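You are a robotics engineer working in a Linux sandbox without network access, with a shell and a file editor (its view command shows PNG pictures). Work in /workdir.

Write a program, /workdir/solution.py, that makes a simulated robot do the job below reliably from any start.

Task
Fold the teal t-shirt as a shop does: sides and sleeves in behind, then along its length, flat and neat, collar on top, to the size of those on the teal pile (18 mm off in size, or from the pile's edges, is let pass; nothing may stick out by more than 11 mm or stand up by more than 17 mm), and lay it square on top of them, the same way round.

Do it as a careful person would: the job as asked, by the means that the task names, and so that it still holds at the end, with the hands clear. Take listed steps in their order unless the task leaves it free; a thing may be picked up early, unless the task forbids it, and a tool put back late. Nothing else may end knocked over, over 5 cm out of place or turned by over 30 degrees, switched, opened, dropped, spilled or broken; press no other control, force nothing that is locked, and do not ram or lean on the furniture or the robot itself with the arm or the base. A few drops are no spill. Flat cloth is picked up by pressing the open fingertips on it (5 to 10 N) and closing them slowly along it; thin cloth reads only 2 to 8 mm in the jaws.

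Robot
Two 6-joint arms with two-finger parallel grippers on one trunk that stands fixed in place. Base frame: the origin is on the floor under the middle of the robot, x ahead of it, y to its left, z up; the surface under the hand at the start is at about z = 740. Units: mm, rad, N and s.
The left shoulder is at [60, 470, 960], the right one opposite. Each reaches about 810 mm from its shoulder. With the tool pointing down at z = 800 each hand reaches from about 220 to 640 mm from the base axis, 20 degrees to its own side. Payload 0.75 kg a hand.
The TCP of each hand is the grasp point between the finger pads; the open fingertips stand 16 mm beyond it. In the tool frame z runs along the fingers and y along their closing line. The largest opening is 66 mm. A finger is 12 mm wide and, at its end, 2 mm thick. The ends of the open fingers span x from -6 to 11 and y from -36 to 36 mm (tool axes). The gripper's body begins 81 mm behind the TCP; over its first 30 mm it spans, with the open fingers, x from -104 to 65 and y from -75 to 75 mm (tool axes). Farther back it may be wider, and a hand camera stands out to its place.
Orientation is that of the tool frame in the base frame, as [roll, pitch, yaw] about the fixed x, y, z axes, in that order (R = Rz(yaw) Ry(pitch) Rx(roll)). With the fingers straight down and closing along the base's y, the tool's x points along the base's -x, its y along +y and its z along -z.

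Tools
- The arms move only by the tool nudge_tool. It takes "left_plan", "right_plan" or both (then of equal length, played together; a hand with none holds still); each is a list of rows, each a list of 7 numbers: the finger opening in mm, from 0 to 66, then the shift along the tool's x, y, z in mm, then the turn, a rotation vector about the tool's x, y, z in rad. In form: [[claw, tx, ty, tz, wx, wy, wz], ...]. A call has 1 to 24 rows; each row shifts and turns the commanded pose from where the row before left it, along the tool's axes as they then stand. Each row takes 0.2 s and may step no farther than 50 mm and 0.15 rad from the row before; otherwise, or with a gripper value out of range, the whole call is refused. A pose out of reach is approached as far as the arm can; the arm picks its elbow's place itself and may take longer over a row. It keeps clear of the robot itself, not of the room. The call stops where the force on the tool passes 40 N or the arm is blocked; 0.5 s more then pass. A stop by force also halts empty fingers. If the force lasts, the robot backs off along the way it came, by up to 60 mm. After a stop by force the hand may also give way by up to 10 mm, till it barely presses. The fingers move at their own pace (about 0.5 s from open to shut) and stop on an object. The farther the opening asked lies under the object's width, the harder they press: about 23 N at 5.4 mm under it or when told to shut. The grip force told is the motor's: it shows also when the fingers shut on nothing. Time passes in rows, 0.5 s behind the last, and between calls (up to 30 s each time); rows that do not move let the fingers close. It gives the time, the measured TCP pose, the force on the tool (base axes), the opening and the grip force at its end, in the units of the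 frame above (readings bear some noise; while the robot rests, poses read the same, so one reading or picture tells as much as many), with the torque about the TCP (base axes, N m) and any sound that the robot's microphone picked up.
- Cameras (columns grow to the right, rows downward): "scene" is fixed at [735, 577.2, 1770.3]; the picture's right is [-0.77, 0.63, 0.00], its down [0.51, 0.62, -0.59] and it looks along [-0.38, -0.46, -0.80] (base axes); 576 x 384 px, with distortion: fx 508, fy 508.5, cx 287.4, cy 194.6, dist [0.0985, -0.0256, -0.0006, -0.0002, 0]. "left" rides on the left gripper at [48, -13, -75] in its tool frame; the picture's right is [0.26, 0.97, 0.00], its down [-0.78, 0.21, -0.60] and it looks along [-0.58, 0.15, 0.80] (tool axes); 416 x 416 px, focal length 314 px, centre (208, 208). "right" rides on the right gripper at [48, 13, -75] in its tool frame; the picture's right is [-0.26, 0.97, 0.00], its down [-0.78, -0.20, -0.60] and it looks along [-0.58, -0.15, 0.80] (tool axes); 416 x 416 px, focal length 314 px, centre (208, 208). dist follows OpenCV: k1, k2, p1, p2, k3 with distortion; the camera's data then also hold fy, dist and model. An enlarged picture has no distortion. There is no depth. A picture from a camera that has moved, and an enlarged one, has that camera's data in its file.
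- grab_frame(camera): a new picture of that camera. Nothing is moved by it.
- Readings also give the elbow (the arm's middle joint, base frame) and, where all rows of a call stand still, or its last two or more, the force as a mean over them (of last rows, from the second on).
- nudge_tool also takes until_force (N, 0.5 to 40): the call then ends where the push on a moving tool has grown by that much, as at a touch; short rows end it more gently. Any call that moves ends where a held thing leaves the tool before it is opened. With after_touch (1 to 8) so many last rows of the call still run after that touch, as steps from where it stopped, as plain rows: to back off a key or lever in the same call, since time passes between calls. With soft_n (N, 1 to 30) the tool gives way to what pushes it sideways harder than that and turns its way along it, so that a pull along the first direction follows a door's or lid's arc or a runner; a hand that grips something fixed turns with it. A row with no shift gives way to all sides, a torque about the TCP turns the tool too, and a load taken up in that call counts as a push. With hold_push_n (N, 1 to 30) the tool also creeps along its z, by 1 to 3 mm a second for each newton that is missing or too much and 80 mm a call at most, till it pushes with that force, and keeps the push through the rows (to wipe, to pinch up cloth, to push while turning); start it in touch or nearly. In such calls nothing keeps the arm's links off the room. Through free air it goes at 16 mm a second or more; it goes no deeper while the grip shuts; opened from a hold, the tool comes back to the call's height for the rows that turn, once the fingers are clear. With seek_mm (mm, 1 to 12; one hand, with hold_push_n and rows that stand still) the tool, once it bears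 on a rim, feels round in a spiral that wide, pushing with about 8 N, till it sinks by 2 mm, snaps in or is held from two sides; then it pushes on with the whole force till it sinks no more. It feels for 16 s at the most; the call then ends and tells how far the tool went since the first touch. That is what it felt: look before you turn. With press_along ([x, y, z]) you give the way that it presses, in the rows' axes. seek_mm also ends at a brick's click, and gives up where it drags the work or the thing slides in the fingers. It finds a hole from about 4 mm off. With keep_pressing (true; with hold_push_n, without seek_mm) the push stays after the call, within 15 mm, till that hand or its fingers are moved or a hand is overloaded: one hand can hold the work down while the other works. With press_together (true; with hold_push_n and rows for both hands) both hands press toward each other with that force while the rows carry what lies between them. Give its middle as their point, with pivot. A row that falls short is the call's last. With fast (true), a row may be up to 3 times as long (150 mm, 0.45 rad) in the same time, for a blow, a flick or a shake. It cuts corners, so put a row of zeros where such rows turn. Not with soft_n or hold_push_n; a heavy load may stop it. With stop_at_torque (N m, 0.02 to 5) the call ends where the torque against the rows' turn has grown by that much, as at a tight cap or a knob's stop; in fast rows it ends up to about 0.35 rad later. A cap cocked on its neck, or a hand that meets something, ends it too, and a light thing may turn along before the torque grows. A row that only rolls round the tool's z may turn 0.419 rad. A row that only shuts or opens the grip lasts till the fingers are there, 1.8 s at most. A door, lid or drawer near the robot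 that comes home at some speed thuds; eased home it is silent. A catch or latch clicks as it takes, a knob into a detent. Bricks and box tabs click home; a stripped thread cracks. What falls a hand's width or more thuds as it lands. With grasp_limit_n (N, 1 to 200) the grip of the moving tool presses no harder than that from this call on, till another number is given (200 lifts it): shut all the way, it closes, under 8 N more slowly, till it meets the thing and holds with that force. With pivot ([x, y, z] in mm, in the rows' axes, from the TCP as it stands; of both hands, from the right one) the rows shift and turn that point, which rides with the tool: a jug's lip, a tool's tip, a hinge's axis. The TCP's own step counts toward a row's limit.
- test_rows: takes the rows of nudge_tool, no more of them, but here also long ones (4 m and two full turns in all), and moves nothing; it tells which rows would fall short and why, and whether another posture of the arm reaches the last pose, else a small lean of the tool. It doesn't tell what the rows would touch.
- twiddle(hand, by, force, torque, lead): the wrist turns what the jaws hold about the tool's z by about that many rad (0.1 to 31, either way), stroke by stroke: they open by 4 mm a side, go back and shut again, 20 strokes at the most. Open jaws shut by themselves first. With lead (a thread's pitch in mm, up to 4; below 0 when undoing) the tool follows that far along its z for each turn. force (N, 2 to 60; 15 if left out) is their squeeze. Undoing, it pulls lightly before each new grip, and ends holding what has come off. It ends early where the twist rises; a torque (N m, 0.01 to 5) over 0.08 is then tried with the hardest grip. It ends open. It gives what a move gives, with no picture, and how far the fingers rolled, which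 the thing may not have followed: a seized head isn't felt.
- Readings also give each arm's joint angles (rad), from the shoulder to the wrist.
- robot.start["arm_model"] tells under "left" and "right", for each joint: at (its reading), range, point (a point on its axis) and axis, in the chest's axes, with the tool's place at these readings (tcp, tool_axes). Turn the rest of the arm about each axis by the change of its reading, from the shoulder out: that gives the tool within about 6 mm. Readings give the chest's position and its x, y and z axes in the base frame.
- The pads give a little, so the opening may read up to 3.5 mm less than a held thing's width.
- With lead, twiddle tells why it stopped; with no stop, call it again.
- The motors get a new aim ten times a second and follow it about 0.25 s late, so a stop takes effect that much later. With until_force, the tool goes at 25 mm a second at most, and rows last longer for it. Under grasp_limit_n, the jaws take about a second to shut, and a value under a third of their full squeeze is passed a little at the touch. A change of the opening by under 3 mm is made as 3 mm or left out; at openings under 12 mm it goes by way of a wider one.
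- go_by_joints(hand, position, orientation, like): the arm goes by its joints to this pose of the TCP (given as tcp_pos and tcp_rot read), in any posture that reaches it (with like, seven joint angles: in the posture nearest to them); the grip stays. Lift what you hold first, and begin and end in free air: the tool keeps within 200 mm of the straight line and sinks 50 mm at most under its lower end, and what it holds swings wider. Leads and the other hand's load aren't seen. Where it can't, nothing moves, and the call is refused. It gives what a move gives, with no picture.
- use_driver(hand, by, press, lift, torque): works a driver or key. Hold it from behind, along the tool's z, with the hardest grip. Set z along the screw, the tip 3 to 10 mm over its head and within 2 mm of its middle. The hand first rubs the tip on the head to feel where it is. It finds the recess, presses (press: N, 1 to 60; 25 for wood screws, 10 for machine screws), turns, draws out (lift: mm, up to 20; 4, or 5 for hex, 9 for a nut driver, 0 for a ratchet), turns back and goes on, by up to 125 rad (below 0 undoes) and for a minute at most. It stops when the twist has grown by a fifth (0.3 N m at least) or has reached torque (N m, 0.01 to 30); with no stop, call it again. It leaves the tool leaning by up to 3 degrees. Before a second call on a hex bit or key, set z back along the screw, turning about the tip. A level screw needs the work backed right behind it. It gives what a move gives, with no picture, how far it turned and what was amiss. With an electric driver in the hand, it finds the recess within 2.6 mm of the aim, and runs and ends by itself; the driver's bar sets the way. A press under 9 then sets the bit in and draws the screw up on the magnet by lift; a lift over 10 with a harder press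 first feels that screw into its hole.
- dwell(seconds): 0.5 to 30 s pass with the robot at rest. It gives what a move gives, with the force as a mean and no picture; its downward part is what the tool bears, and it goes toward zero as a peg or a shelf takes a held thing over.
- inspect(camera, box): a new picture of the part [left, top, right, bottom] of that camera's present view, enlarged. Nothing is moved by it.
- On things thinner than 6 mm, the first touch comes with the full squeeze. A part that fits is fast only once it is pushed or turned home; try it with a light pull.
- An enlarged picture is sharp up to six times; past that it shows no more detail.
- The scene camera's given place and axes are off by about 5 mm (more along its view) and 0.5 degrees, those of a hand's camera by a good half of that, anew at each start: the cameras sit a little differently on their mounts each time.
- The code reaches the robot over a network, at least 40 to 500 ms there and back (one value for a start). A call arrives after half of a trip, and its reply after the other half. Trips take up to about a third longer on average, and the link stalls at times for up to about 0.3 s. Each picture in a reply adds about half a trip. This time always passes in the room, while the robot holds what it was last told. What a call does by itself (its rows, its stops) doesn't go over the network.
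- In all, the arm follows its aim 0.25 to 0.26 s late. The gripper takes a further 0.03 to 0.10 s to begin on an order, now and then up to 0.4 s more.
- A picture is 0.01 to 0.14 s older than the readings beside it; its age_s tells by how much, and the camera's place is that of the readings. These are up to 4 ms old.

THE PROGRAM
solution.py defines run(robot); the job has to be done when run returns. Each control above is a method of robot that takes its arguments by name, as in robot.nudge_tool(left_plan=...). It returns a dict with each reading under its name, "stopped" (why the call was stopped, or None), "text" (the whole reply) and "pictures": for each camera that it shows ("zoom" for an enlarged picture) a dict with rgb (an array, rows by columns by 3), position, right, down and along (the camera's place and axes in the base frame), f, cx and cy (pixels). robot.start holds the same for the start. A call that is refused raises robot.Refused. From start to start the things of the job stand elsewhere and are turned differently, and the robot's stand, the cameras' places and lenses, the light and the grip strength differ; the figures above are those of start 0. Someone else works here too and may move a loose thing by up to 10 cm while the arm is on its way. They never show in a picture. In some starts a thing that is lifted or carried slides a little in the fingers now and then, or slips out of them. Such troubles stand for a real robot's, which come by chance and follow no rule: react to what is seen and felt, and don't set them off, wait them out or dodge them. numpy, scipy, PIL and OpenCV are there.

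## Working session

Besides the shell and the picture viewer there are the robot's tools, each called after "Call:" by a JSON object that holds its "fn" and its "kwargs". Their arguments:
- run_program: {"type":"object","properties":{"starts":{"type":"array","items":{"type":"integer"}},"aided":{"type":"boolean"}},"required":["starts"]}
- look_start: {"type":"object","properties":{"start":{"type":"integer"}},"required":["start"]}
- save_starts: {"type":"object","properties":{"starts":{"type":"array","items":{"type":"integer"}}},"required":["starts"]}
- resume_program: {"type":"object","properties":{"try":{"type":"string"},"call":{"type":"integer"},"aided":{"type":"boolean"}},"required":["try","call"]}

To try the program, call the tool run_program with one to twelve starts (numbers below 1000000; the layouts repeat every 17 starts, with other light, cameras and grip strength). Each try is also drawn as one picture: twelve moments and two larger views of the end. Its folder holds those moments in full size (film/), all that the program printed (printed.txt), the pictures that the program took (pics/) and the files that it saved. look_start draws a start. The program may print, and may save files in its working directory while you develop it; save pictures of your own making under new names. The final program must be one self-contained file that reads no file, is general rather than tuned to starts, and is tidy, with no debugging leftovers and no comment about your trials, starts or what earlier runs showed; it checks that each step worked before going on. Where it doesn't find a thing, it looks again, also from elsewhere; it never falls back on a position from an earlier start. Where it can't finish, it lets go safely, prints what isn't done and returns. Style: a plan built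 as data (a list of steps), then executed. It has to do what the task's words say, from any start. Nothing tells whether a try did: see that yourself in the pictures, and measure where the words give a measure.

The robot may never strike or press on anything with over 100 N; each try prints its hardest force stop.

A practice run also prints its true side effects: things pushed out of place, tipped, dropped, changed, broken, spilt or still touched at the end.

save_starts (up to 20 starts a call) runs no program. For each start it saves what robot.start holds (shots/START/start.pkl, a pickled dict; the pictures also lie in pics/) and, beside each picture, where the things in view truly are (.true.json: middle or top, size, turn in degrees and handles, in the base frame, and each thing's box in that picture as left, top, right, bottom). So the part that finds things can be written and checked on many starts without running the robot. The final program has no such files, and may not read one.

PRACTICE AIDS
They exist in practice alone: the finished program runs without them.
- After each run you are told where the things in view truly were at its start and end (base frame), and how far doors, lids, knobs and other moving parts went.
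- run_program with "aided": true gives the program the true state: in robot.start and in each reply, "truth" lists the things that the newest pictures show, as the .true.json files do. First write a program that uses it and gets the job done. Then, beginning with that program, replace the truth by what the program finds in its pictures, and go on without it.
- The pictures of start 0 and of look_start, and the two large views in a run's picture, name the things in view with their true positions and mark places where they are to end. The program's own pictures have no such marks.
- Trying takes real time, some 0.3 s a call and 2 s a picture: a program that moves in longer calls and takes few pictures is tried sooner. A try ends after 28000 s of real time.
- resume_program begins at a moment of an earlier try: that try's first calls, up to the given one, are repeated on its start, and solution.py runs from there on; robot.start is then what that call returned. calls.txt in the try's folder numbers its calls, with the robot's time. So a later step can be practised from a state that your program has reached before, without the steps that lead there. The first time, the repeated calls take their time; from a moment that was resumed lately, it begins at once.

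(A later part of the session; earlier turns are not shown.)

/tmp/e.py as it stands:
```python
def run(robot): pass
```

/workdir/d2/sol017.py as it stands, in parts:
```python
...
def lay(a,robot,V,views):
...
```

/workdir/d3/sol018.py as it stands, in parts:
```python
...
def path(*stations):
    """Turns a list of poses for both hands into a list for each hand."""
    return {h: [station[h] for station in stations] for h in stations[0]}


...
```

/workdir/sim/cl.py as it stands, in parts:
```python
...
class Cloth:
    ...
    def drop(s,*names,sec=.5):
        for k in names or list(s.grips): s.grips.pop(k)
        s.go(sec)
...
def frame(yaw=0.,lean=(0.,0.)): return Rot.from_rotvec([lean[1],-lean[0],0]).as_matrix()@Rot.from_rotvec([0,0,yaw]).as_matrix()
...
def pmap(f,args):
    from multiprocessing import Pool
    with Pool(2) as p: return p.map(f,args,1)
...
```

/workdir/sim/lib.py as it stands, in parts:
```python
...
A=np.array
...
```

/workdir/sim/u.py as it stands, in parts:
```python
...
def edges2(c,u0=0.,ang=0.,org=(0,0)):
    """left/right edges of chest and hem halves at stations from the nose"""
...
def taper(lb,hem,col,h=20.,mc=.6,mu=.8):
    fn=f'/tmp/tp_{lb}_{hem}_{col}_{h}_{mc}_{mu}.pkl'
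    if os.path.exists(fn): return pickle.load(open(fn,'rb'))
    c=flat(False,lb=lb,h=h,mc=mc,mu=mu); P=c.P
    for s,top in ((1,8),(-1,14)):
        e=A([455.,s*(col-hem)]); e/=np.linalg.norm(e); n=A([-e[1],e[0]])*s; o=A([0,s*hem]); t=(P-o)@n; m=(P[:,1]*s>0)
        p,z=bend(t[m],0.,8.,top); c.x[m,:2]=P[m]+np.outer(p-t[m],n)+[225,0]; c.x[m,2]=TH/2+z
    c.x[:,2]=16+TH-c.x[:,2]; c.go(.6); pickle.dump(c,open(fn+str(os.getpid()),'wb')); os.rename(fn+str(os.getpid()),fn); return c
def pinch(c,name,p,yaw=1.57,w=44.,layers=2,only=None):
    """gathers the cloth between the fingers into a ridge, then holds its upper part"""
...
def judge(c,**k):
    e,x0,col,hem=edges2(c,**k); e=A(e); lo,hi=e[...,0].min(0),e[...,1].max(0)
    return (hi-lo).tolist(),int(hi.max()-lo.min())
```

```bash
cd /workdir; cat d3/e.py
```

```text
# ---------------------------------------------------------------- the steps

OVERVIEW = [((340, 215, 1260), (340, 100), 1.57), ((450, 215, 1230), (610, 100), 1.57)]
SURVEY = [((300, 250, 1250), (450, 200), -2.4), ((330, 300, 1150), (480, 250), 0), ((450, 250, 1050), (500, 300), 0),
          ((330, 520, 1200), (480, 560), 0), ((400, 500, 1250), (450, 520), 1.7), ((330, 330, 1250), (480, 200), 1.57)] + OVERVIEW
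STRIP_EDGE, STRIP_TURN = np.array([283., 126.]), 0.1


class Job:
    """What the steps share: the arms, the pile's place and where it belongs, and the shirt as last seen."""

    def __init__(self, robot):
        self.arms = Arms(robot)
        self.pile = self.home = self.shirt = None
        self.first_way, self.regrasps, self.on_pile = (0, 1), 1, False

    def sweep(self, stations, middle=0.):
        """Views from the left hand's stations and their mirror images for the right hand."""
        views = []
        for (x, y, z), (to_x, to_y), down in stations:
            views += self.arms.look(**{h: looking(h, [x, middle + s * y, z], [to_x, middle + s * to_y], s * down)
                                       for h, s in SIDE.items()})
        return views

    def find_shirt(self, views, height=0.):
        pieces = Map(views, height).pieces(footprint(self.pile, 18))
        expect(pieces, 'the shirt is not in sight')
        self.shirt = pieces[0]
        return self.shirt

    def overview(self, middle=0., height=0., name='o'):
        order = -1 if self.arms.where('left')[0] > 430 else 1
        views = self.sweep(OVERVIEW[::order], middle)
        record(self, views, name, middle)  # DEV
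        return self.find_shirt(views, height)

    def find_pile(self, near, without=False):
        """Looks down on the pile, from a second place if it is not where it was expected."""
        for _ in range(3):
            views = self.arms.look(right=looking_down('right', near[:2]))
            pieces = Map(views, PILE_TOP + (11 if self.on_pile else -5)).pieces(without, 15000)
            expect(pieces, 'the pile is not in sight')
            shape = min(pieces, key=lambda piece: np.linalg.norm(piece.middle - near[:2]))
            self.pile, size = shape.box(near[2])
            record_pile(self, views, size)  # DEV
            if np.linalg.norm((self.pile - near)[:2]) < 45:
                break
            near = self.pile
        return shape

    def slide_pile(self, goal, weights, left_limit, without=False):
        for _ in range(5):
            off = off_goal(self.pile, goal, weights)[0]
            if off < 14:
                break
            push, cost = next_push(self.pile, goal, weights, left_limit)
            log('PUSH', self.pile.round(2), goal.round(2), round(off), 'cost', round(cost), push.places[-1, 0].round(2))  # DEV
            if cost > 1.5 * off - 6:
                break
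            push_pile(self.arms, push)
            self.find_pile(push.places[-1, 0], without)
        return off_goal(self.pile, goal, weights)[0]


def survey(job):
    """Calibrates the arms on the table's marks, and finds the pile and the shirt."""
    views = []
    for middle in (0., -120., 120.):
        views += job.sweep(SURVEY if not views else SURVEY[3:], middle)
        agreeing = [job.arms.calibration.fit(views, reach) for reach in (70, 16)][-1]
        log(agreeing)  # DEV
        for piece in Map(views, PILE_TOP - 5).pieces():
            emblem = piece.emblem()
            if emblem is not None:
                place, size = piece.box(angle_of(piece.middle - emblem))
                log('PIECE', place.round(2), size.round(), round(piece.area / size.prod(), 2))  # DEV
                if np.abs(size / 2 - PILE_HALF).max() < 22 and piece.area > 0.8 * size.prod():
                    job.pile = place
        if job.pile is not None and min(agreeing.values()) >= 40:
            break
    draw(views, 'm0.png')  # DEV
    expect(job.pile is not None, 'the teal pile is not in sight')
    job.find_shirt(views[-6:])


def tip_pose(hand, shirt, toward, depth):
    tip, out = shirt.tip(toward)
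    yaws = sorted((angle_of(out), angle_of(-out)), key=lambda yaw: abs(wrap(yaw - azimuth(hand, tip))))
    return pinch_pose(hand, tip - depth * out, yaws)


def take_tip(job, hand, toward, viewpoint, depth=20., shirt=None):
    """Pinches the shirt where it reaches farthest that way, looking anew before each further try."""
    for extra in (0, 8, 16, 40):
        q = tip_pose(hand, shirt or job.find_shirt(job.arms.look(**{hand: viewpoint})), toward, depth + extra)
        shirt = None
        if q is not None:
            job.arms.pinch(44., 7., **{hand: q})
            if job.arms.holds(hand):
                return
            job.arms.release([hand], OPEN)
    raise Trouble('the fingers did not get a corner of the shirt')


def take_corner(job):
    """The left hand takes the shirt by an outer point."""
    ways = [w for w in (job.first_way, (0, 1), (-1, 1), (-1, 0), (1, 0)) if tip_pose('left', job.shirt, w, 20) is not None]
    expect(ways, 'the shirt lies out of reach')
    tip = job.shirt.tip(ways[0])[0]
    viewpoint = looking('left', [max(tip[0] - 60, 270), tip[1] + 50, 1020], tip)
    job.arms.move(left=viewpoint, right=looking('right', [380, -330, 1100], [420, -100]))
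    take_tip(job, 'left', ways[0], viewpoint)


def take_diagonal(job):
    """Hung by one point and trailed aside, the shirt ends in its farthest corner, which the other hand takes."""
    arms, holder = job.arms, 'left'
    for _ in range(job.regrasps):
        free, s = OTHER[holder], SIDE[holder]
        if arms.gap[free] == 0:
            arms.release([free], OPEN, rise=40)
        arms.carry(**{holder: [arms.aim(holder, 150) + shift([-20, -s * 40]), aloft(holder, [350, -s * 50, 1200]),
                               aloft(holder, [320, -s * 110, 1355])],
                      free: [looking(free, [380, -s * 380, 1100], [420, -s * 150])] * 3})
        viewpoint = looking(free, [360, -s * 130, 1080], [380, -s * 30])
        trail = ((320, -110, 1300), (340, 60, 1235), (380, 220, 1110), (400, 390, 960))
        arms.carry(**{holder: [aloft(holder, [x, s * y, z]) for x, y, z in trail],
                      free: [arms.aim(free)] * 2 + [looking(free, [380, -s * 250, 1080], [400, -s * 60]), viewpoint]})
        take_tip(job, free, (0, -s), viewpoint, 24.)
        holder = free
    arms.carry(**{holder: arms.aim(holder, 150), OTHER[holder]: aloft(OTHER[holder], [380, -SIDE[holder] * 350, 1080])})


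def take_sleeves(job):
    """Laid out by its diagonal, the shirt trails its free sleeve near the hand that has the hem, which changes over."""
    arms, middle = job.arms, 115.
    stations = ((330, 1190), (280, 1160), (290, 1110), (420, 1040), (590, 870))
    arms.carry(**{h: [aloft(h, [x, middle + s * 245, z]) for x, z in stations] for h, s in SIDE.items()})
    for hand in ('right', 'left'):
        s = SIDE[hand]
        viewpoint = looking(hand, [350, middle + s * 225, 1130], [380, middle + s * 105])
        arms.move(gaps={hand: OPEN}, **{hand: [arms.aim(hand), arms.aim(hand), arms.aim(hand, 100) + shift([-30, 0]), viewpoint]})
        shirt = job.find_shirt([arms.view(hand)])
        record(job, KEPT_VIEWS[-1:], 'm2')  # DEV
        if hand == 'left' or shirt.tip((-1, 0))[0][1] < middle + 10:
            take_tip(job, hand, (-1, s * 0.36), viewpoint, shirt=shirt)
            break
        take_tip(job, hand, (0.7, -1), looking(hand, [500, -180, 1080], [530, -80]), 24.)
    other = OTHER[hand]
    arms.carry(**{hand: arms.aim(hand, 230) + shift([0, -80 if hand == 'right' else 0]),
                  other: aloft(other, [500, 280 if other == 'left' else -210, 1020], -0.9 * SIDE[other])})


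def side_by_side(middle, half, height, turned=0., inward=0.3):
    line = way(np.pi / 2 + turned)
    return {h: fingers_at(h, np.array(middle) + s * half * line, height, turned - s * np.pi / 2, -s * inward * line)
            for h, s in SIDE.items()}


def lay_by_sleeves(job):
    """Lays the shirt down away from the robot, so that its hem lies flat in front."""
    y = np.clip(job.pile[1] + 415, 0, 40)
    stations = ((380, 205, 470), (250, 225, 460))
    job.arms.carry(**path(*[side_by_side((x, y), half, height) for x, half, height in stations]))
    job.arms.carry(**path(*[side_by_side((x, y), 225, height) for x, height in ((250, 400), (400, 290), (560, 120), (625, 25))]))
    job.arms.release(HANDS, 44.)
    shirt = job.overview(name='m4')
    width = np.linalg.norm(shirt.tip((-1, 1))[0] - shirt.tip((-1, -1))[0])
    log('M4', round(width), shirt.area, shirt.tip((-1, 1))[0], shirt.tip((-1, -1))[0])  # DEV
    expect(290 < width < 385, 'the hem does not lie spread')


def pinch_near(hand, xy, inward, yaw, **options):
    """The pose for a pinch at xy, or as little farther inward as the arm needs."""
    for depth in (0, 6, 12, 20, 30):
        q = pinch_pose(hand, xy + depth * inward, [yaw], most_turn=0.5, **options)
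        if q is not None:
            log('TAKE', hand, xy.round(), round(yaw, 2), depth, q.round(2))  # DEV
            return q
    raise Trouble('the cloth lies out of reach')


def lay_by_hem(job):
    """Hangs the shirt by the corners of its hem and lays it down toward the robot, flat with the collar away."""
    arms = job.arms
    corners = {h: job.shirt.tip((-1, s))[0] for h, s in SIDE.items()}
    line = unit(corners['left'] - corners['right'])
    up = -across(line)
    arms.grasp(34., {h: pinch_near(h, corners[h] + 17 * up - 14 * s * line, up, angle_of(-s * line)) for h, s in SIDE.items()},
               dict.fromkeys(HANDS, 8 * up))
    half = Pair(arms).span / 2 + 4
    rising = (((340, 0), half - 4, 170), ((480, 0), half, 380), ((620, -4), half, 485), ((722, -8), half, 475, -0.06))
    arms.carry(rest=2, **path(*[side_by_side(*station) for station in rising]))
    sinking = ((665, 425), (570, 360), (470, 280), (380, 180), (308, 82), (281, 32))
    arms.carry(**path(*[side_by_side((x, 56 - 0.088 * x), half, height, -0.085) for x, height in sinking]))
    arms.move(25, **side_by_side((270, 32), half, 6, -0.085, 0.15))
    arms.release(HANDS, 46., (-14, 0))
    shirt = job.overview(15., name='m5')
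    hem, along = body_of(shirt)
    widths = np.diff(shirt.edges(hem, along, np.arange(40, 250, 30)), axis=0)[0]
    length, emblem = shirt.span(hem, along)[1], shirt.emblem()
    log('M5', hem.round(), along.round(3), widths.round(), round(length), None if emblem is None else spin(emblem - hem, -angle_of(along)).round())  # DEV
    expect(np.abs(widths - 348).max() < 32 and 435 < length < 505, 'the shirt does not lie flat')
    if emblem is None:
        job.first_way = (-1, -1)
    expect(emblem is not None, 'the shirt lies face down')
    expect(np.abs(spin(emblem - hem, -angle_of(along)) - [length - 168, 0]).max() < 25, 'the shirt does not lie straight')


def body_of(shirt):
    """The middle of the spread shirt's hem, and the way from there to its collar."""
    middle, along = shirt.axis(shirt.middle, way(-0.08), np.arange(-170, 1, 10))
    return middle + along * shirt.span(middle, along, 120)[0], along


def tuck_first_side(job):
    """Hangs the shirt by the line of the first fold, turns it across and lays it down over that side and sleeve."""
    arms, width = job.arms, V['sw']
    hem, along = body_of(job.shirt)
    right = -across(along)
    at_hem, at_collar = (hem + right * (half - 9) for half in V['halves'])
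    ends = job.shirt.span(at_hem, along, 6)[0] + 18, job.shirt.span(at_collar, along, 6)[1] - 21
    poses = {'left': pinch_near('left', at_hem + along * ends[0], along, angle_of(along)),
             'right': pinch_near('right', at_collar + along * ends[1], -along, angle_of(along))}
    arms.grasp(width, poses, {'left': 6 * along, 'right': -6 * along}, least=2.3)
    pair, out, heading = Pair(arms), way(STRIP_TURN), np.pi / 2 + STRIP_TURN
    end = STRIP_EDGE + out * (width / 2 + 5)
    arms.carry(rest=3, **path(pair(pair.middle + [3, 10], pair.heading, 70, keep=1),
                              pair(pair.middle + [5, 45], pair.heading - 0.3, 180, keep=0.5),
                              pair((480, 25), heading + 0.65, 300), pair((575, 110), heading + 0.2, 378),
                              pair(end + 338 * out, heading, 366, slack=-3)))

    def laying(ahead, height):
        return pair(end + ahead * out, heading, height, 0.35, (0, -0.4 * (ahead < 200)), slack=-3)

    arms.carry(38, **path(*[laying(*p) for p in ((310, 305), (250, 238), (195, 168), (160, 125), (95, 70), (50, 35))]))
    arms.move(25, **path(laying(14, 16), laying(0, 10)))
    arms.settle(**laying(0, 10))
    arms.release(HANDS, width + 4, -out * V['wipe1'])
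    shirt = job.overview(STRIP_EDGE[1], 3., name='f0')
    edge, along = near_edge_of(shirt)
    far, near = shirt.edges(edge, along, np.arange(-180, 201, 20))
    emblem = shirt.emblem()
    log('F0', edge.round(), along.round(3), near.round(), (near - far)[-9:].round(), shirt.span(edge, along).round(), None if emblem is None else spin(emblem - edge, -angle_of(along)).round())  # DEV
    expect(emblem is not None and np.abs(near).max() < 20 and np.abs(far[-8:] + 275).max() < 40, 'the first side is not tucked in well')


def near_edge_of(shirt):
    return shirt.axis(STRIP_EDGE + 100 * way(STRIP_TURN), way(np.pi / 2 + STRIP_TURN), np.arange(-170, 171, 10), (0, 1))


def tuck_second_side(job):
    """Lifts the line of the second fold until that side and sleeve hang, and lays it back over them."""
    arms, width = job.arms, V['sw']
    edge, along = near_edge_of(job.shirt)
    out = -across(along)
    at_hem, at_collar = (edge + out * (2 * half - 15) for half in V['halves'])
    ends = job.shirt.span(at_hem, along, 6)[1] - 18, job.shirt.span(at_collar, along, 6)[0] + 21
    poses = {'left': pinch_near('left', at_hem + along * ends[0], -along, angle_of(-along)),
             'right': pinch_near('right', at_collar + along * ends[1], along, angle_of(along))}
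    arms.grasp(width, poses, {'left': -6 * along, 'right': 6 * along}, least=2.3)
    pair = Pair(arms)
    end = pair.middle - out * ((pair.middle - (at_hem + at_collar) / 2) @ out + V['short'])

    def over(back, height, forward=0.):
        return pair(end - back * out, pair.heading, height, forward, keep=1., slack=-3)

    arms.carry(35, rest=2, **path(over(18, 42), over(53, 95), over(98, 133), over(128, V['apex'])))
    arms.carry(28, **path(*[over(back, height, V['lean2']) for back, height in ((124, 112), (87, 66), (47, 34), (13, 16), (0, 10))]))
    arms.settle(**over(0, 10, V['lean2']))
    arms.release(HANDS, width + 4, out * V['wipe2'])
    shirt = job.overview(STRIP_EDGE[1], 6., name='f1')
    collar, along = strip_of(shirt, along)
    widths = np.diff(shirt.edges(collar, along, np.arange(50, 451, 25)), axis=0)[0]
    emblem = shirt.emblem()
    log('F1', collar.round(), along.round(3), widths.round(), shirt.span(collar, along).round(), None if emblem is None else spin(emblem - collar, -angle_of(along)).round())  # DEV
    expect(emblem is not None and 150 < widths.min() and widths.max() < 250, 'the second side is not tucked in well')


def strip_of(shirt, along):
    """The middle of the strip's collar end, and the way from there along the strip."""
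    half = np.diff(shirt.span(shirt.middle, along))[0] / 2 - 45
    middle, along = shirt.axis(shirt.middle, along, np.linspace(-half, half, 30))
    return middle + along * shirt.span(middle, along)[0], along


def fetch_pile(job):
    """Slides the pile up to the shirt, where both hands reach it."""
    limit = job.shirt.points[:, 1].min() - 6
    shirt = grown(job.shirt.mask, 12)
    job.arms.move(left=parked('left'), right=job.arms.aim('right'))
    job.find_pile(job.pile, shirt)
    job.home = job.pile if job.home is None else job.home
    goal = np.array([V['px'], limit - 6 - PILE_HALF @ way(V['pa'])[::-1], V['pa']])
    off = job.slide_pile(goal, np.array([0.8, 0.9, 75]), limit, shirt)
    log('FETCHED', job.pile.round(2), goal.round(2), round(off))  # DEV
    expect(off < 40, 'the pile did not come near enough')


def fold_onto(job, place, top, along, chest, name):
    """Hangs the strip by the line of its cross fold and lays it down with the collar on top."""
    arms, width = job.arms, V['lw']
    collar, along = strip_of(job.shirt, along)
    line = -across(along)
    right, left = job.shirt.edges(collar, along, chest + np.arange(-40, 1, 10)).mean(1)
    crease, half = collar + along * chest - line * (right + left) / 2, (left - right) / 2 - V['inset']
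    lean = np.arccos((half - 22) / 142) - 0.75
    poses = {h: pinch_near(h, crease + s * half * line, -s * line, angle_of(-s * line), height=4., least_lean=lean) for h, s in SIDE.items()}
    arms.move(gaps=dict.fromkeys(HANDS, width), **{h: poses[h] + shift(s * 40 * line, 150) for h, s in SIDE.items()})
    arms.grasp(width, poses, {h: s * 3 * line for h, s in SIDE.items()}, V['lpush'], least=4.6)
    pair, forward = Pair(arms), way(place[2])
    skew, length = wrap(pair.heading - angle_of(line)), (pair.middle - collar) @ along
    heading = place[2] + np.pi / 2 + 0.7 * skew
    end = place[:2] - forward * (length / 2 - 12) + across(forward) * ((pair.middle - crease) @ line)
    log('FOLD', 'skew', round(skew, 3), 'length', round(length), 'half', round(half), 'lean', round(lean, 2), 'end', end.round())  # DEV

    def both(middle, heading, height, forward=0., slack=V['slack']):
        reached = -pair(middle, heading, height, forward, (lean, lean), slack=slack)['left'][3:5] @ way(heading)
        return pair(middle, heading, height, forward, (lean, lean + V['sym'] * (reached - lean)), slack=slack)

    toward = -along * V['peel'] if np.cos(pair.heading - heading) > 0.5 else 0. * along
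    hanging = both(end + forward * V['hang'], heading, top + 252)
    arms.carry(35, **path(*[both(pair.middle + toward * share, pair.heading, height, slack=8) for share, height in ((0.2, 60), (0.7, 170), (1, 260))]))
    arms.carry(35, **path(both((pair.middle + toward + end + forward * V['hang']) / 2, (pair.heading + heading) / 2, top + 265, slack=8),
                          both(end + forward * V['hang'], heading, top + 252, slack=8)))
    arms.settle(**hanging)
    zoom(arms.robot, name + 'h', at(end + forward * V['hang'], top + 130), (80, 75))  # DEV
    tilt = next((t for t in np.arange(V['flean'], -0.3, -0.05) if reaches('left', both(end - 22 * forward, heading, top + 15, t)['left'])), -0.3)
    log('TILT', round(tilt, 2))  # DEV
    lags = arms.lags(**hanging)
    stations = [both(end + forward * V['hang'] * share, heading, top + height, max(tilt, 0.35 * share))
                for share, height in ((0.89, 203), (0.64, 138), (0.36, 74), (0.16, 38))]
    arms.carry(30, **{h: [q + lags[h] * [1, 1, 0.5, 0, 0, 0] for q in qs] for h, qs in path(*stations).items()})
    job.on_pile = top > 0
    for _ in range(2):
        arms.settle(**both(end, heading, top + V['plow'], tilt))
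    arms.release(HANDS, V['lgap'], -forward * V['lwipe'])
    arms.move(**{h: [arms.aim(h, 40) + shift([30, s * 70]), aloft(h, [380, place[1] + s * 260, 1080])] for h, s in SIDE.items()})


def fold_on_table(job):
    if V['two']:
        place = np.array([412., 70., 0.25])
        fold_onto(job, place, 0., way(np.pi / 2 + STRIP_TURN), V['chest'] + 22, 'g0')
        views = job.sweep(OVERVIEW, 70.)
        job.find_shirt(views, 14.)
        record_packet(job, views, place, 0., 'g0')  # DEV


def fold_onto_pile(job):
    fold_onto(job, job.pile, PILE_TOP, way(0.25 + np.pi) if V['two'] else way(np.pi / 2 + STRIP_TURN), V['chest'], 'g1')
    place = job.pile
    job.find_pile(place)
    record_packet(job, KEPT_VIEWS[-1:], place, PILE_TOP, 'g1')  # DEV
    job.pile = place


def return_pile(job):
    """Slides the pile back to where it stood."""
    off = job.slide_pile(job.home, np.array([0.8, 0.8, 70]), 60., False if job.on_pile else grown(job.shirt.mask, 12))
    job.arms.move(**{h: parked(h) for h in HANDS})
    expect(off < 35, 'the pile is not back in its place')


def start_over(job):
    """Leaves the shirt loose in the middle of the table, the hands empty and the pile in its place."""
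    arms = job.arms
    holder = next((h for h in HANDS if arms.holds(h)), None)
    free = [h for h in HANDS if h != holder]
    arms.release(free, OPEN, rise=90)
    arms.move(**{h: parked(h) for h in free})
    if holder is None and job.on_pile:
        holder, spot = 'right', job.pile[:2] + spin(np.array([70., 60.]), job.pile[2])
        arms.grasp(50., {holder: pinch_near(holder, spot, -way(job.pile[2]), job.pile[2], height=PILE_TOP + 8)},
                   {holder: -20 * way(job.pile[2])})
    if holder:
        lowering = ((340, -60, 1300), (320, 60, 1340), (350, 70, 1150), (370, 110, 960), (380, 190, 830))
        arms.move(**{holder: [arms.aim(holder, 100)] + [aloft(holder, p) for p in lowering]})
        arms.release([holder], OPEN)
    job.on_pile, job.regrasps = False, 2
    job.overview(40., name='r')
    if job.home is not None:
        return_pile(job)


# ---------------------------------------------------------------- the plan

PLAN = [('take the shirt by a corner', take_corner),
        ('take the opposite corner', take_diagonal),
        ('take both sleeves', take_sleeves),
        ('lay the shirt out by its sleeves', lay_by_sleeves),
        ('lay it flat by its hem', lay_by_hem),
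        ('tuck in the first side and sleeve', tuck_first_side),
        ('tuck in the second side and sleeve', tuck_second_side),
        ('fold it on the table', fold_on_table),
        ('slide the pile within reach', fetch_pile),
        ('fold the shirt along its length onto the pile', fold_onto_pile),
        ('slide the pile back', return_pile)]


def run(robot):
    choose_variant(robot)  # DEV
    job = Job(robot)
    survey(job)
    for attempt in range(3):
        try:
            if attempt:
                start_over(job)
            for name, step in PLAN:
                log('STEP', name)  # DEV
                step(job)
                job.first_way = (0.45, 1)
            break
        except Trouble as trouble:
            print(f'{name}: {trouble}')
            log('TROUBLE', name, trouble)  # DEV
            if job.arms.reading['time_s'] > 200:
                break
        except Exception:  # DEV
            import traceback; log('CRASH', traceback.format_exc()); break  # DEV
    finish(job)  # DEV
```

```bash
cd /workdir/sim; cat u.py; echo ------; cat u3.py; echo -----; cat lib.py; echo ----; cat cl.py
```

```text
from lib import *
import time,pickle,copy
def edges2(c,u0=0.,ang=0.,org=(0,0)):
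    """left/right edges of chest and hem halves at stations from the nose"""
    R=frame(ang)[:2,:2]; x=(c.x[:,:2]-org)@R; E=c.E; pts=np.vstack([x[E[:,0]]*(1-f)+x[E[:,1]]*f for f in (0,.33,.66)]); S_=np.concatenate([c.P[E[:,0],0]*(1-f)+c.P[E[:,1],0]*f for f in (0,.33,.66)])
    x0=x[:,0].min(); out=[]
    for sel in (S_>237,S_<237):
        row=[]
        for d in (30,110,190):
            p=pts[sel&(np.abs(pts[:,0]-x0-d)<14),1]; row.append((int(p.min()),int(p.max())) if len(p) else (0,0))
        out.append(row)
    return out,x0,x[c.P[:,0]>470,0].mean(),x[c.P[:,0]<1,0].max()
def line(c,**k):
    e,x0,col,hem=edges2(c,**k); f=lambda r:' '.join(f'{b-a}({(a+b)//2:+d})' for a,b in r)
    return f'chest {f(e[0])} | hem {f(e[1])} | nose {x0:.0f} col {col-x0:.0f} hem {hem-x0:.0f} z{c.x[:,2].max():.0f}'
def base(lb,half,seed=0,**k):
    fn=f'/tmp/strip_{lb}_{half}_{seed}_{k}.pkl'
    if os.path.exists(fn): return pickle.load(open(fn,'rb'))
    c=strip(False,half,lb=lb,seed=seed,**k); pickle.dump(c,open(fn,'wb')); return c
def taper(lb,hem,col,h=20.,mc=.6,mu=.8):
    fn=f'/tmp/tp_{lb}_{hem}_{col}_{h}_{mc}_{mu}.pkl'
    if os.path.exists(fn): return pickle.load(open(fn,'rb'))
    c=flat(False,lb=lb,h=h,mc=mc,mu=mu); P=c.P
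    for s,top in ((1,8),(-1,14)):
        e=A([455.,s*(col-hem)]); e/=np.linalg.norm(e); n=A([-e[1],e[0]])*s; o=A([0,s*hem]); t=(P-o)@n; m=(P[:,1]*s>0)
        p,z=bend(t[m],0.,8.,top); c.x[m,:2]=P[m]+np.outer(p-t[m],n)+[225,0]; c.x[m,2]=TH/2+z
    c.x[:,2]=16+TH-c.x[:,2]; c.go(.6); pickle.dump(c,open(fn+str(os.getpid()),'wb')); os.rename(fn+str(os.getpid()),fn); return c
def pinch(c,name,p,yaw=1.57,w=44.,layers=2,only=None):
    """gathers the cloth between the fingers into a ridge, then holds its upper part"""
    R=frame(yaw); cl,rd=R[:,1],R[:,0]; q=c.x-[*p[:2],0]; a,b=q@cl,q@rd; ok=np.ones(c.n,bool) if only is None else only
    cand=list(np.flatnonzero((np.hypot(a,b)<c.h*.9)&ok)); idx=[]
    for _ in range(layers):
        if not cand: break
        k=max(cand,key=lambda k:c.x[k,2]); same=np.linalg.norm(c.P-c.P[k],axis=1)<c.h*1.9; cand=[j for j in cand if not same[j]]
        dd=np.where(same&ok,np.hypot(a/(w/2),b/13),9); idx+=list(np.argsort(dd)[:4])
    idx=A(idx); z=c.x[idx,2]; base=max(z.min()-8,TH/2); to=A([*p[:2],0])+np.outer(np.clip(a[idx],-3,3),cl)+np.outer(b[idx],rd); to[:,2]=base+(w/2-np.abs(a[idx]))*.9+(z-z.min())*.3
    to[:,2]+=max(0,TH/2-to[:,2].min()); p=A([*p[:2],base]); c.grips[name]=dict(idx=idx,loc=(c.x[idx]-p)@R,to=(to-p)@R,p=p,R=R)
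def judge(c,**k):
    e,x0,col,hem=edges2(c,**k); e=A(e); lo,hi=e[...,0].min(0),e[...,1].max(0)
    return (hi-lo).tolist(),int(hi.max()-lo.min())
------
from u import *
def job(k):
    col,inset,lb,h,seed=k; r=np.random.default_rng(seed)
    c=taper(lb,97,col,h); X=225+234; y=(97+col)/2-inset; e=r.normal(0,2.5,(2,2)); P={n:A([X,s*y])+e[i] for i,(n,s) in enumerate(S.items())}
    for n in S: pinch(c,n,P[n])
    c.go(.3); Q=lambda x,z,l=0:{n:(A([P[n][0]-X+x,P[n][1],z]),frame(1.57,(l,0))) for n in S}
    c.path([Q(X+24,60),Q(X+84,170),Q(X+120,260)]); c.go(1.5); E=X+120-236
    c.path([Q(E+dx,z,.35) for dx,z in ((210,203),(151,138),(85,74),(38,38),(0,18))],150); c.go(.3); c.drop()
    return judge(c),edges2(c)[0][0][2]
if __name__=='__main__':
    M=[(13,20.,1),(16,20.,2),(14,17.,3),(17,17.,4),(15,18.5,5)]
    for col in (84,97):
        for inset in (22,36,48):
            F=pmap(job,[(col,inset,*m) for m in M]); print(col,inset,'nose',[f[0][0][0] for f in F],'chest end',[f[1][1]-f[1][0] for f in F],'all',[f[0][1] for f in F],flush=True)
-----
from cl import *
A=np.array
def bend(t,at,r,top):
    """t along the sheet; returns (position, height) of a fold with its nose at 'at'"""
    e=t-(at-r); a=np.clip(e/r,0,np.pi); rest=np.maximum(e-np.pi*r,0)
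    return np.where(e<0,t,at-r+r*np.sin(a)-rest),np.where(e<0,0,r*(1-np.cos(a))+(top-2*r)*np.clip(rest/30,0,1))
def flat(down=True,**k):
    c=Cloth(**k)
    if down: c.x[:,0]=684-c.P[:,0]
    else: c.x[:,0]+=225
    return c
def strip(down=True,half=104,**k):
    c=flat(down,**k); y=c.P[:,1]; r=8.
    for s,top in ((1,8),(-1,14)):
        m=y*s>0; p,z=bend(y[m]*s,half,r,top); c.x[m,1]=p*s; c.x[m,2]=TH/2+z
    if not down: c.x[:,2]=16+TH-c.x[:,2]
    c.go(.6); return c
def stats(c,name=''):
    x=c.x; lo,hi=x.min(0),x.max(0); a,b=np.percentile(x[:,:2],[4,96],axis=0)
    return f'{name} L{hi[0]-lo[0]:.0f} W{hi[1]-lo[1]:.0f} z{hi[2]:.0f}'
def flip(c,below=62,y=82,w=36,layers=1,high=70,roll=np.pi,lean=.85,chest=243,speed=170,snap=False,x0=205,low=22,gone=.45,l2=1.):
    xs=x0+below; R=lambda s,f:frame(s*(-1.57+roll*min(f/gone,1)),(-.2+.65*f,-s*(lean+(l2-lean)*f)))
    for h,s in S.items(): c.grab(h,[xs,s*y],R(s,0),w,layers,np.abs(c.P[:,1])<92 if below<36 else None)
    c.go(.3); D=2*(chest-below)-28; ways=[]
    for f,z in ((.03,.45),(.12,.8),(.25,.97),(.45,1),(.65,.95),(.85,.65),(1,0)):
        ways.append({h:(A([xs+D*f,s*y,low+(high-low)*z]),R(s,f)) for h,s in S.items()})
    c.path(ways[:4],speed)
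    if snap: c.snap('mid',30,130,scale=.6)
    c.path(ways[4:],speed); c.go(.2); c.drop()
def over(c,src,dst,high,w=32,roll=np.pi,lean=.75,low=14,speed=190,layers=1,gone=.6,prof=((.05,.45),(.2,.85),(.45,1),(.7,.85),(.9,.45),(1,0)),close=0.,order=None):
    """src,dst: {hand:(x,y)}; flips about x by rolling the tool, which points along +x"""
    R=lambda s,f:frame(close-s*roll*(min(f/gone,1)-.5)+(s*np.pi/2 if roll else 0)*0,(lean,0))
    R=lambda s,f:frame(close-s*roll*min(f/gone,1),(lean,0))
    for h in src: c.grab(h,src[h],R(S[h],0),w,layers)
    c.go(.3)
    for hs in order or [list(src)]:
        c.path([{h:(A([*(A(src[h])+(A(dst[h])-A(src[h]))*f),low+(high-low)*z]),R(S[h],f)) for h in hs} for f,z in prof],speed); c.go(.2); c.drop(*hs,sec=.4)
def edges(c):
    x=c.x; out=[]
    for s in (1,-1): out.append([round(float((x[np.abs(x[:,0]-X)<14,1]*s).max())) for X in (665,570,470,370,265)])
    return out
def nose(c,y,w=44,layers=1,inside=8,yaw=1.57):
    x0=c.x[:,0].min(); s_=np.median(c.P[c.x[:,0]<x0+4,0])
    for h,s in S.items():
        idx=[]
        for yy in (y,2*104-12-y)[:layers]: idx+=list(np.argsort(np.hypot((c.P[:,0]-s_-inside)/1.5,c.P[:,1]-s*yy))[:3])
        idx=A(idx); p=A([x0+12,s*y,10.]); R=frame(yaw); to=c.x[idx]-p; to[:,0]=np.clip(to[:,0],-3,3); to[:,1]=np.clip(to[:,1],-12,12); to[:,2]=np.maximum(22-np.abs(c.P[idx,0]-s_-inside),0)*.8+np.repeat([3,0][:layers],3)
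        c.grips[h]=dict(idx=idx,loc=(c.x[idx]-p)@R,to=to@R,p=p,R=R)
    c.go(.3); return x0
def report(c):
    x=c.x; hem=x[c.P[:,0]<1]; col=x[c.P[:,0]>470]; return f'n{x[:,0].min():.0f} h{hem[:,0].mean():.0f} c{col[:,0].mean():.0f}'
----
"""surrogate cloth: mm, s, unit mass per vertex; table z=0; material coords (s from hem, y)"""
import os; os.environ['OMP_NUM_THREADS']=os.environ['OPENBLAS_NUM_THREADS']='1'
import numpy as np,cv2,scipy.sparse as sp
from scipy.spatial import Delaunay,cKDTree
from scipy.spatial.transform import Rotation as Rot
cv2.setNumThreads(1)
HALF=[(0,0),(0,175),(283,175),(280,226),(358,272),(412,215),(440,150),(479,55),(467,30),(465,0)]
POLY=np.array(HALF+[(s,-y) for s,y in HALF[-2:0:-1]],float); G=9810.; DT=1e-3; TH=3.5
def mesh(h):
    P=[a+(b-a)*k/n for a,b in zip(POLY,np.roll(POLY,-1,0)) for n in [max(1,round(np.linalg.norm(b-a)/h))] for k in range(n)]
    nb=len(P); c=POLY.astype('f4')
    for j in range(-20,21):
        for i in range(40):
            p=((i+.5*(j%2))*h,j*h*.866)
            if cv2.pointPolygonTest(c,p,True)>.5*h: P.append(p)
    P=np.array(P)
    for it in range(6):
        T=Delaunay(P).simplices; T=T[[cv2.pointPolygonTest(c,tuple(P[t].mean(0)),True)>1 for t in T]]
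        E=np.unique(np.sort(np.vstack([T[:,[0,1]],T[:,[1,2]],T[:,[2,0]]]),1),axis=0)
        if it<5:
            A=sp.coo_matrix((np.ones(len(E)),E.T),(len(P),)*2); A=(A+A.T).tocsr(); P[nb:]=((A@P)/np.array(A.sum(1)))[nb:]
    return P,T,E
def dot(a,b): return a[0]*b[0]+a[1]*b[1]+a[2]*b[2]
def cross(a,b): return np.array([a[1]*b[2]-a[2]*b[1],a[2]*b[0]-a[0]*b[2],a[0]*b[1]-a[1]*b[0]])
class Cloth:
    def __init__(s,h=20.,lb=12.,mu=.8,mc=.6,damp=3.,seed=0):
        P,T,E=mesh(h); s.P,s.T,s.E=P,T,E; n=s.n=len(P); s.h,s.mu,s.mc,s.damp=h,mu,mc,damp
        s.rest=np.linalg.norm(P[E[:,0]]-P[E[:,1]],axis=1); m=len(E)
        s.D=sp.csr_matrix((np.tile([1.,-1.],m),E.ravel(),np.arange(m+1)*2),(m,n)); s.DT=s.D.T.tocsr()
        opp={}
        for t in T:
            for k in range(3): opp.setdefault(tuple(sorted((t[k],t[(k+1)%3]))),[]).append(t[(k+2)%3])
        I,V=[],[]; cr=lambda a,b:abs(a[0]*b[1]-a[1]*b[0]); cot=lambda a,b:a@b/cr(a,b)
        for (a,b),o in opp.items():
            if len(o)==2:
                c,d=o; e=P[b]-P[a]; c1,c2,c3,c4=cot(e,P[c]-P[a]),cot(e,P[d]-P[a]),cot(-e,P[c]-P[b]),cot(-e,P[d]-P[b])
                I+=[a,b,c,d]; V+=list(np.array([c3+c4,c1+c2,-c1-c3,-c2-c4])/np.sqrt((cr(e,P[c]-P[a])+cr(e,P[d]-P[a]))/2))
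        K=sp.csr_matrix((V,I,np.arange(len(I)//4+1)*4),(len(I)//4,n)); s.Q=(K.T@K).tocsr()*(G*lb**3/(h*h*.866))*1.2
        s.far=np.linalg.norm(P[:,None]-P[T].mean(1)[None],axis=2)>1.25*h
        s.x=np.column_stack([P,np.full(n,TH/2)])+np.random.default_rng(seed).normal(0,.05,(n,3)); s.v=np.zeros((n,3)); s.t=0
        s.key=np.zeros(0,int); s.side=np.zeros(0); s.slip=np.zeros((3,0)); s.box=None; s.grips={}; s.pull=0; s.frames=[]
    def contacts(s):
        x,T=s.x,s.T; X=x.T; pr=cKDTree(x).sparse_distance_matrix(cKDTree(x[T].mean(1)),s.h*.62+5,output_type='ndarray'); i,t=pr['i'],pr['j']
        k=s.far[i,t]; i,t=i[k],t[k]; A=X[:,T[:,0]]; e1=X[:,T[:,1]]-A; e2=X[:,T[:,2]]-A; N=cross(e1,e2); a2=dot(N,N); g1=cross(e2,N)/a2; g2=cross(N,e1)/a2; N/=np.sqrt(a2)
        r=X[:,i]-A[:,t]; b1,b2,d=dot(r,g1[:,t]),dot(r,g2[:,t]),dot(r,N[:,t]); B=np.array([1-b1-b2,b1,b2]); lo=B.min(0)
        k=(lo>-.2)&(np.abs(d)<TH+5); key=i[k]*len(T)+t[k]; o=np.argsort(key); k=np.flatnonzero(k)[o]; key=key[o]; i,t,B,d,lo=i[k],t[k],B[:,k],d[k],lo[k]
        side=np.sign(d); slip=np.zeros((3,len(i)))
        if len(s.key):
            j=np.minimum(np.searchsorted(s.key,key),len(s.key)-1); old=s.key[j]==key; keep=old&(np.abs(d)<2.5)&(lo>0); side[keep]=s.side[j[keep]]; slip[:,old]=s.slip[:,j[old]]
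        s.key,s.side,s.slip=key,side,slip; s.N=N[:,t]*side; s.w=np.clip(1+lo*5,0,1)
        s.C=sp.csr_matrix((np.vstack([np.ones(len(i)),-B]).T.ravel(),np.column_stack([i,T[t]]).ravel(),np.arange(len(i)+1)*4),(len(i),s.n)); s.CT=s.C.T
    def step(s,held,at):
        x,v=s.x,s.v; y=x+v*.0004; d=s.D@y; l=np.sqrt(np.einsum('ij,ij->i',d,d)); e=l-s.rest
        f=s.DT@(d*(np.where(e>0,-2.2e5*e,-5e4*e)/l)[:,None])-s.Q@(x+v*.01); f[:,2]-=G
        if len(s.key):
            r=(s.C@x).T; u=(s.C@v).T; un=dot(u,s.N); pen=TH-dot(r,s.N); fn=np.maximum(np.minimum(pen,2.5)*4e4-un*40,0)*(pen>0)*s.w
            u=u-un*s.N; s.slip+=u*DT; ft=s.slip*3e4+u*30; k=np.minimum(1,s.mc*fn/(np.sqrt(dot(ft,ft))+1e-6)); s.slip*=k
            f+=s.CT@np.ascontiguousarray((s.N*fn-ft*k).T)
        v=v*(1-s.damp*DT)+f*DT; y=x+v*DT
        pen=np.maximum(TH/2-y[:,2],0); mv=v[:,:2]*DT; y[:,2]+=pen; y[:,:2]-=mv*np.minimum(1,s.mu*pen/(np.hypot(mv[:,0],mv[:,1])+1e-9))[:,None]
        if s.box is not None:
            c,hf,rr=s.box[:3]; Rb=frame(s.box[3] if len(s.box)>3 else 0.); q=(y-c)@Rb; o=np.sign(q)*np.maximum(np.abs(q)-(hf-rr),0); dd=np.linalg.norm(o,axis=1)+1e-9; k=np.flatnonzero(dd<rr+TH/2)
            N=(o[k]/dd[k,None])@Rb.T; pen=(rr+TH/2-dd[k])[:,None]; mv=(y-x)[k]; mv-=N*(mv*N).sum(1)[:,None]; cor=N*pen-mv*np.minimum(1,s.mu*pen/(np.linalg.norm(mv,axis=1)[:,None]+1e-9)); y[k]+=cor; s.pull=-cor.sum(0)/DT**2/G/s.n
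        if len(held): y[held]=at
        s.v=(y-x)/DT; s.x=y; s.t+=1
    def grab(s,name,p,R,w=34.,layers=1,only=None):
        """p fingertip point, R hand frame (column 1 = closing line)"""
        cl=R[:,1]*[1,1,0]; cl/=np.linalg.norm(cl); rd=np.cross(cl,[0,0,1.]); q=s.x-[*p[:2],0]; a,b=q@cl,q@rd
        ok=np.ones(s.n,bool) if only is None else only; cand=list(np.flatnonzero((np.hypot(a,b)<s.h*.9)&ok)); idx=[]
        for _ in range(layers):
            if not cand: break
            k=max(cand,key=lambda k:s.x[k,2]); same=np.linalg.norm(s.P-s.P[k],axis=1)<s.h*1.9; cand=[c for c in cand if not same[c]]
            dd=np.where(same&ok,np.hypot(a/(w/2),b/11),9); idx+=[j for j in np.argsort(dd)[:4 if w>40 else 3]]
        idx=np.array(idx); z=s.x[idx,2]; base=max(z.min()-8,TH/2); to=np.array([*p[:2],0])+np.outer(np.clip(a[idx],-3,3),cl)+np.outer(b[idx],rd); to[:,2]=base+np.maximum(w/2-np.abs(a[idx]),0)*.8+(z-z.min())*.3
        p=np.array([*p[:2],base]); s.grips[name]=dict(idx=idx,loc=(s.x[idx]-p)@R,to=(to-p)@R,p=p,R=R)
    def place(s,name,uv,p,R):
        idx=np.argsort(np.linalg.norm(s.P-uv,axis=1))[:3]; c=s.x[idx].mean(0); s.grips[name]=dict(idx=idx,loc=(s.x[idx]-c)@R,p=c,R=R)
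    def go(s,sec,**to):
        """to[name]=(p,R) or p"""
        n=max(1,int(sec/DT/10)); gs=list(s.grips.items()); held=np.concatenate([g['idx'] for _,g in gs]) if gs else []
        ends={k:(g['p'],g['R'],g['loc'],*((to[k] if isinstance(to[k],tuple) else (to[k],g['R'])) if k in to else (g['p'],g['R'])),g.pop('to',g['loc'])) for k,g in gs}
        def where(f):
            out=[]
            for k,g in gs:
                p0,R0,l0,p1,R1,l1=ends[k]; g['p']=p0+(np.array(p1,float)-p0)*f; g['R']=Rot.from_rotvec(Rot.from_matrix(R1@R0.T).as_rotvec()*f).as_matrix()@R0; g['loc']=l0+(l1-l0)*f
                out.append(g['p']+g['loc']@g['R'].T)
            return np.vstack(out) if out else np.zeros((0,3))
        a=where(0)
        for i in range(n):
            b=where((i+1)/n); s.contacts()
            for j in range(10): s.step(held,a+(b-a)*(j+1)/10)
            a=b
    def path(s,ways,speed=190.):
        for to in ways:
            d=max(np.linalg.norm(np.array(q[0] if isinstance(q,tuple) else q)-s.grips[k]['p']) for k,q in to.items())
            r=max([Rot.from_matrix(q[1]@s.grips[k]['R'].T).magnitude() for k,q in to.items() if isinstance(q,tuple)]+[0])
            s.go(max(d/speed,r/(speed/100),.1),**to)
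    def drop(s,*names,sec=.5):
        for k in names or list(s.grips): s.grips.pop(k)
        s.go(sec)
    def pt(s,uv): return s.x[np.argmin(np.linalg.norm(s.P-uv,axis=1))].round()
    def snap(s,text='',el=90,az=0,c=None,size=260,scale=.48):
        x=s.x-(np.array([*((s.x[:,:2].min(0)+s.x[:,:2].max(0))/2),0]) if c is None else c); e,a=np.radians([el,az])
        eye=np.array([-np.cos(e)*np.cos(a),-np.cos(e)*np.sin(a),np.sin(e)]); rt=np.array([np.sin(a),-np.cos(a),0]); up=np.cross(eye,rt)
        if el<80: x=x-[0,0,s.x[:,2].max()/2]
        uv=np.column_stack([x@rt,-x@up])*scale*2+size; im=np.full((size*2,size*2,3),(50,75,110),'u1'); T=s.T; N=np.cross(x[T[:,1]]-x[T[:,0]],x[T[:,2]]-x[T[:,0]]); N/=np.linalg.norm(N,axis=1)[:,None]
        li=eye*.8+rt*.4+up*.45; sl=np.abs(s.P[T].mean(1)[:,1]); dep=x@eye; zb=np.full(im.shape[:2],-1e9)
        for k,t in enumerate(T):
            p=uv[t]; lo=np.clip(p.min(0).astype(int),0,size*2); hi=np.clip(p.max(0).astype(int)+1,0,size*2); M=np.vstack([p.T,np.ones(3)])
            if abs(np.linalg.det(M))<1e-3: continue
            Y,X=np.mgrid[lo[1]:hi[1],lo[0]:hi[0]]; b=np.stack([X,Y,X*0+1],-1)@np.linalg.inv(M).T; z=b@dep[t]; ok=(b.min(-1)>-.01)&(z>zb[Y,X]); zb[Y[ok],X[ok]]=z[ok]
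            col=np.array([130,190,70] if N[k]@eye>0 else [200,150,90])+(np.array([0,0,90]) if sl[k]>175 else 0); im[Y[ok],X[ok]]=np.clip(col*(.35+.75*abs(N[k]@li)),0,255)
        im[(np.abs(cv2.Laplacian(np.maximum(zb,-999),-1))>2.5)]//=2
        for g in s.grips.values(): q=g['p']-(s.x[0]-x[0]); cv2.circle(im,(int(q@rt*scale*2+size),int(-q@up*scale*2+size)),6,(0,0,255),-1)
        im=cv2.resize(im,(size,size),interpolation=cv2.INTER_AREA); lo,hi=s.x.min(0),s.x.max(0)
        cv2.putText(im,text,(2,11),0,.4,(0,255,255)); cv2.putText(im,f'x{lo[0]:.0f}..{hi[0]:.0f} y{lo[1]:.0f}..{hi[1]:.0f} z{hi[2]:.0f}',(2,size-4),0,.38,(255,255,255)); s.frames.append(im)
def frame(yaw=0.,lean=(0.,0.)): return Rot.from_rotvec([lean[1],-lean[0],0]).as_matrix()@Rot.from_rotvec([0,0,yaw]).as_matrix()
def sheet(rows,name='/tmp/a.png'):
    rows=[np.hstack(r) for r in rows]; W=max(r.shape[1] for r in rows); cv2.imwrite(name,np.vstack([np.pad(r,((0,0),(0,W-r.shape[1]),(0,0))) for r in rows]))
def pmap(f,args):
    from multiprocessing import Pool
    with Pool(2) as p: return p.map(f,args,1)
S={'L':1,'R':-1}
```

```bash
cd /workdir; ls; ls -d */018* 2>/dev/null; cat g.py; cat sim/w2.py
```

```text
__pycache__
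b.sh
d2
d3
dev
errs.py
g.py
gaps.py
ld.py
m3.sh
mk.sh
mock.py
mont.py
pics
r.py
runs
shots
sim
solution.py
start0
runs/018_start0
runs/018_start1
runs/018_start11
runs/018_start13
runs/018_start15
runs/018_start16
runs/018_start2
runs/018_start4
runs/018_start5
runs/018_start6
runs/018_start7
runs/018_start9
import sys,cv2,numpy as np,os
run=sys.argv[1]; starts=sys.argv[2].split(','); names=sys.argv[3].split(','); H=int(sys.argv[4]) if len(sys.argv)>4 else 300
rows=[]
for s in starts:
    row=[]
    for n in names:
        im=cv2.imread(f'/workdir/runs/{run}_start{s}/{n}.png')
        if im is None: continue
        if im.shape[:2]==(420,760): im=im[70:390,90:500]
        im=cv2.resize(im,(im.shape[1]*H//im.shape[0],H),interpolation=cv2.INTER_AREA); cv2.putText(im,f'{s} {n}',(3,12),0,0.45,(0,255,255)); row.append(im)
    if row: rows.append(np.hstack(row))
cols=int(sys.argv[5]) if len(sys.argv)>5 else 1
W=max(r.shape[1] for r in rows); rows=[np.pad(r,((0,0),(0,W-r.shape[1]),(0,0))) for r in rows]
while len(rows)%cols: rows.append(rows[0]*0)
cv2.imwrite('/tmp/a.png',np.vstack([np.hstack(rows[k:k+cols]) for k in range(0,len(rows),cols)]))
from twin import *
import traceback
def job(n):
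    L=P.ORDER[n]; d=f'/workdir/runs/tw_start{L}'; os.system(f'rm -rf {d}; mkdir -p {d}'); os.chdir(d)
    P.V.update(P.variant(n)); P.COUNT.clear()
    c=Cloth(lb=13); c.x[:,0]+=290; r=Twin(c,HOME[L]); r.start['truth']=[]; j=P.Job(r); j.pile=r.pile.copy(); P.log('layout',L,P.V)
    def pushed(arms,push):
        r.pushing=True; c.box=None; old=r.pile.copy(); PUSH(arms,push); r.pile=push.places[-1,0]+r.rng.normal(0,1,3)*[5,5,.03]; r.pushing=False
        if j.on_pile: c.x[:,:2]=r.pile[:2]+P.spin(c.x[:,:2]-old[:2],r.pile[2]-old[2])
        if r.pile[1]>-320: c.box=(np.array([*r.pile[:2],0]),np.array([122,107,41.]),12,r.pile[2])
    P.push_pile=pushed
    try:
        j.overview(name='m4')
        for name,step in P.PLAN[4:]: P.log('STEP',name); step(j); r.out.append(f'{step.__name__} {r.t:.0f}')
    except Exception as e: r.out.append(traceback.format_exc()[-700:])
    print(n,L,'\n'.join(r.out),flush=True)
PUSH=P.push_pile
pmap(job,[int(v) for v in sys.argv[1].split(',')])
```

```bash
cd /workdir/sim; cat > u6.py <<'E'
from u import *
def job(k):
    (oL,oR,lL,lR,sk,keep),lb,h,seed=k; r=np.random.default_rng(seed); col,inset=90,42
    c=taper(lb,100,col,h); X=225+234; y=(100+col)/2-inset; e=r.normal(0,1.5,(2,2)); P={n:A([X+s*sk,s*y])+e[i] for i,(n,s) in enumerate(S.items())}
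    off=dict(L=oL,R=oR); lay=dict(L=lL,R=lR)
    for n in S: pinch(c,n,P[n],1.57+off[n],layers=lay[n])
    c.go(.3); Q=lambda x,z,l=0:{n:(A([P[n][0]-X+x,P[n][1],z]),frame(1.57+keep*off[n],(l,0))) for n in S}
    c.path([Q(X+24,60),Q(X+84,170),Q(X+120,260)]); c.go(1.5); E=X+120-236
    c.path([Q(E+dx,z,.35) for dx,z in ((210,203),(151,138),(85,74),(38,38),(0,18))],150); c.go(.3); c.drop()
    e=A(edges2(c)[0]); return judge(c)[1],int(e[0,2].mean()),int(e[1,2].mean())
if __name__=='__main__':
    M=[(13,20.,1),(16,20.,2),(14,17.,3),(17,17.,4)]
    for v in ((0,0,2,2,0,0),(.3,.3,2,2,0,0),(.3,.3,2,2,0,1),(0,0,2,1,0,0),(0,0,2,2,8,0)):
        print(v,pmap(job,[(v,*m) for m in M]),flush=True)
E
time python3 u6.py; cd ..; grep -h "TAKE\|FOLD\|PAIR\|pinch miss\|TILT\|PACKET" runs/018_start11/log.txt | tail -22
```

```text
(0, 0, 2, 2, 0, 0) [(214, -5, -2), (223, -9, -7), (218, 2, -3), (220, 2, 5)]
(0.3, 0.3, 2, 2, 0, 0) [(240, 11, 16), (234, 12, 10), (219, -10, -6), (242, -11, 19)]
(0.3, 0.3, 2, 2, 0, 1) [(224, 3, 4), (239, 8, 3), (211, -14, 1), (240, -12, 13)]
(0, 0, 2, 1, 0, 0) [(255, -23, -9), (288, -17, -36), (264, -10, -22), (248, 1, -11)]
(0, 0, 2, 2, 8, 0) [(237, 14, -12), (240, 7, -18), (236, 8, -14), (236, 22, -7)]
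   pinch miss left [1.3 1.  2. ] gap 4.0
   pinch miss right [1.  1.1 2.4] gap 4.3
PAIR [302.1  41.3] 314.3 1.523
TAKE left [262. -62.] -0.07 0 [262.02 -61.93 756.     0.    -0.    -0.07]
TAKE right [685. -93.] -0.07 12 [661.64 -96.17 750.56   0.79   0.31   0.38]
   pinch miss left [2.3 0.9 4.1] gap 3.0
   pinch miss right [1.4 5.4 9.9] gap 2.6
PAIR [469.3 -73.7] 410.7 3.08
TAKE left [464. 359.] -1.46 0 [464.18 358.75 756.     0.    -0.    -1.46]
TAKE right [510. -65.] 1.68 0 [510.75 -67.02 755.82  -0.02   0.15   1.68]
   pinch miss left [-2.8 -0.9  4.4] gap 5.0
   pinch miss right [-1.3  1.2  3.9] gap 4.6
PAIR [485.3 147.2] 424.0 1.684
TAKE left [442. 137.] -3.04 0 [451.03 141.13 756.63  -0.61  -0.26  -2.74]
TAKE right [353. 128.] 0.1 0 [344.15 124.08 756.63   0.61   0.26   0.4 ]
   pinch miss left [4.6 3.2 5. ] gap 4.3
   pinch miss right [0.7 3.4 5.8] gap 7.3
   pinch miss left [5.3 2.3 5. ] gap 7.6
PAIR [402.1 135.7] 96.7 0.087
FOLD skew -0.018 length 246 half 45 lean 0.66 end [ 280. -298.]
TILT 0.0
PACKET g1 [ 388.06 -274.62    0.26] len [-133.  111.] edges [ -96. -100. -103. -107. -111. -113. -106.] [ 96.  98. 104. 109. 110. 112.  92.] emblem [-53.  -5.]
real	0m55.936s
user	1m46.403s
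sys	0m0.490s
```

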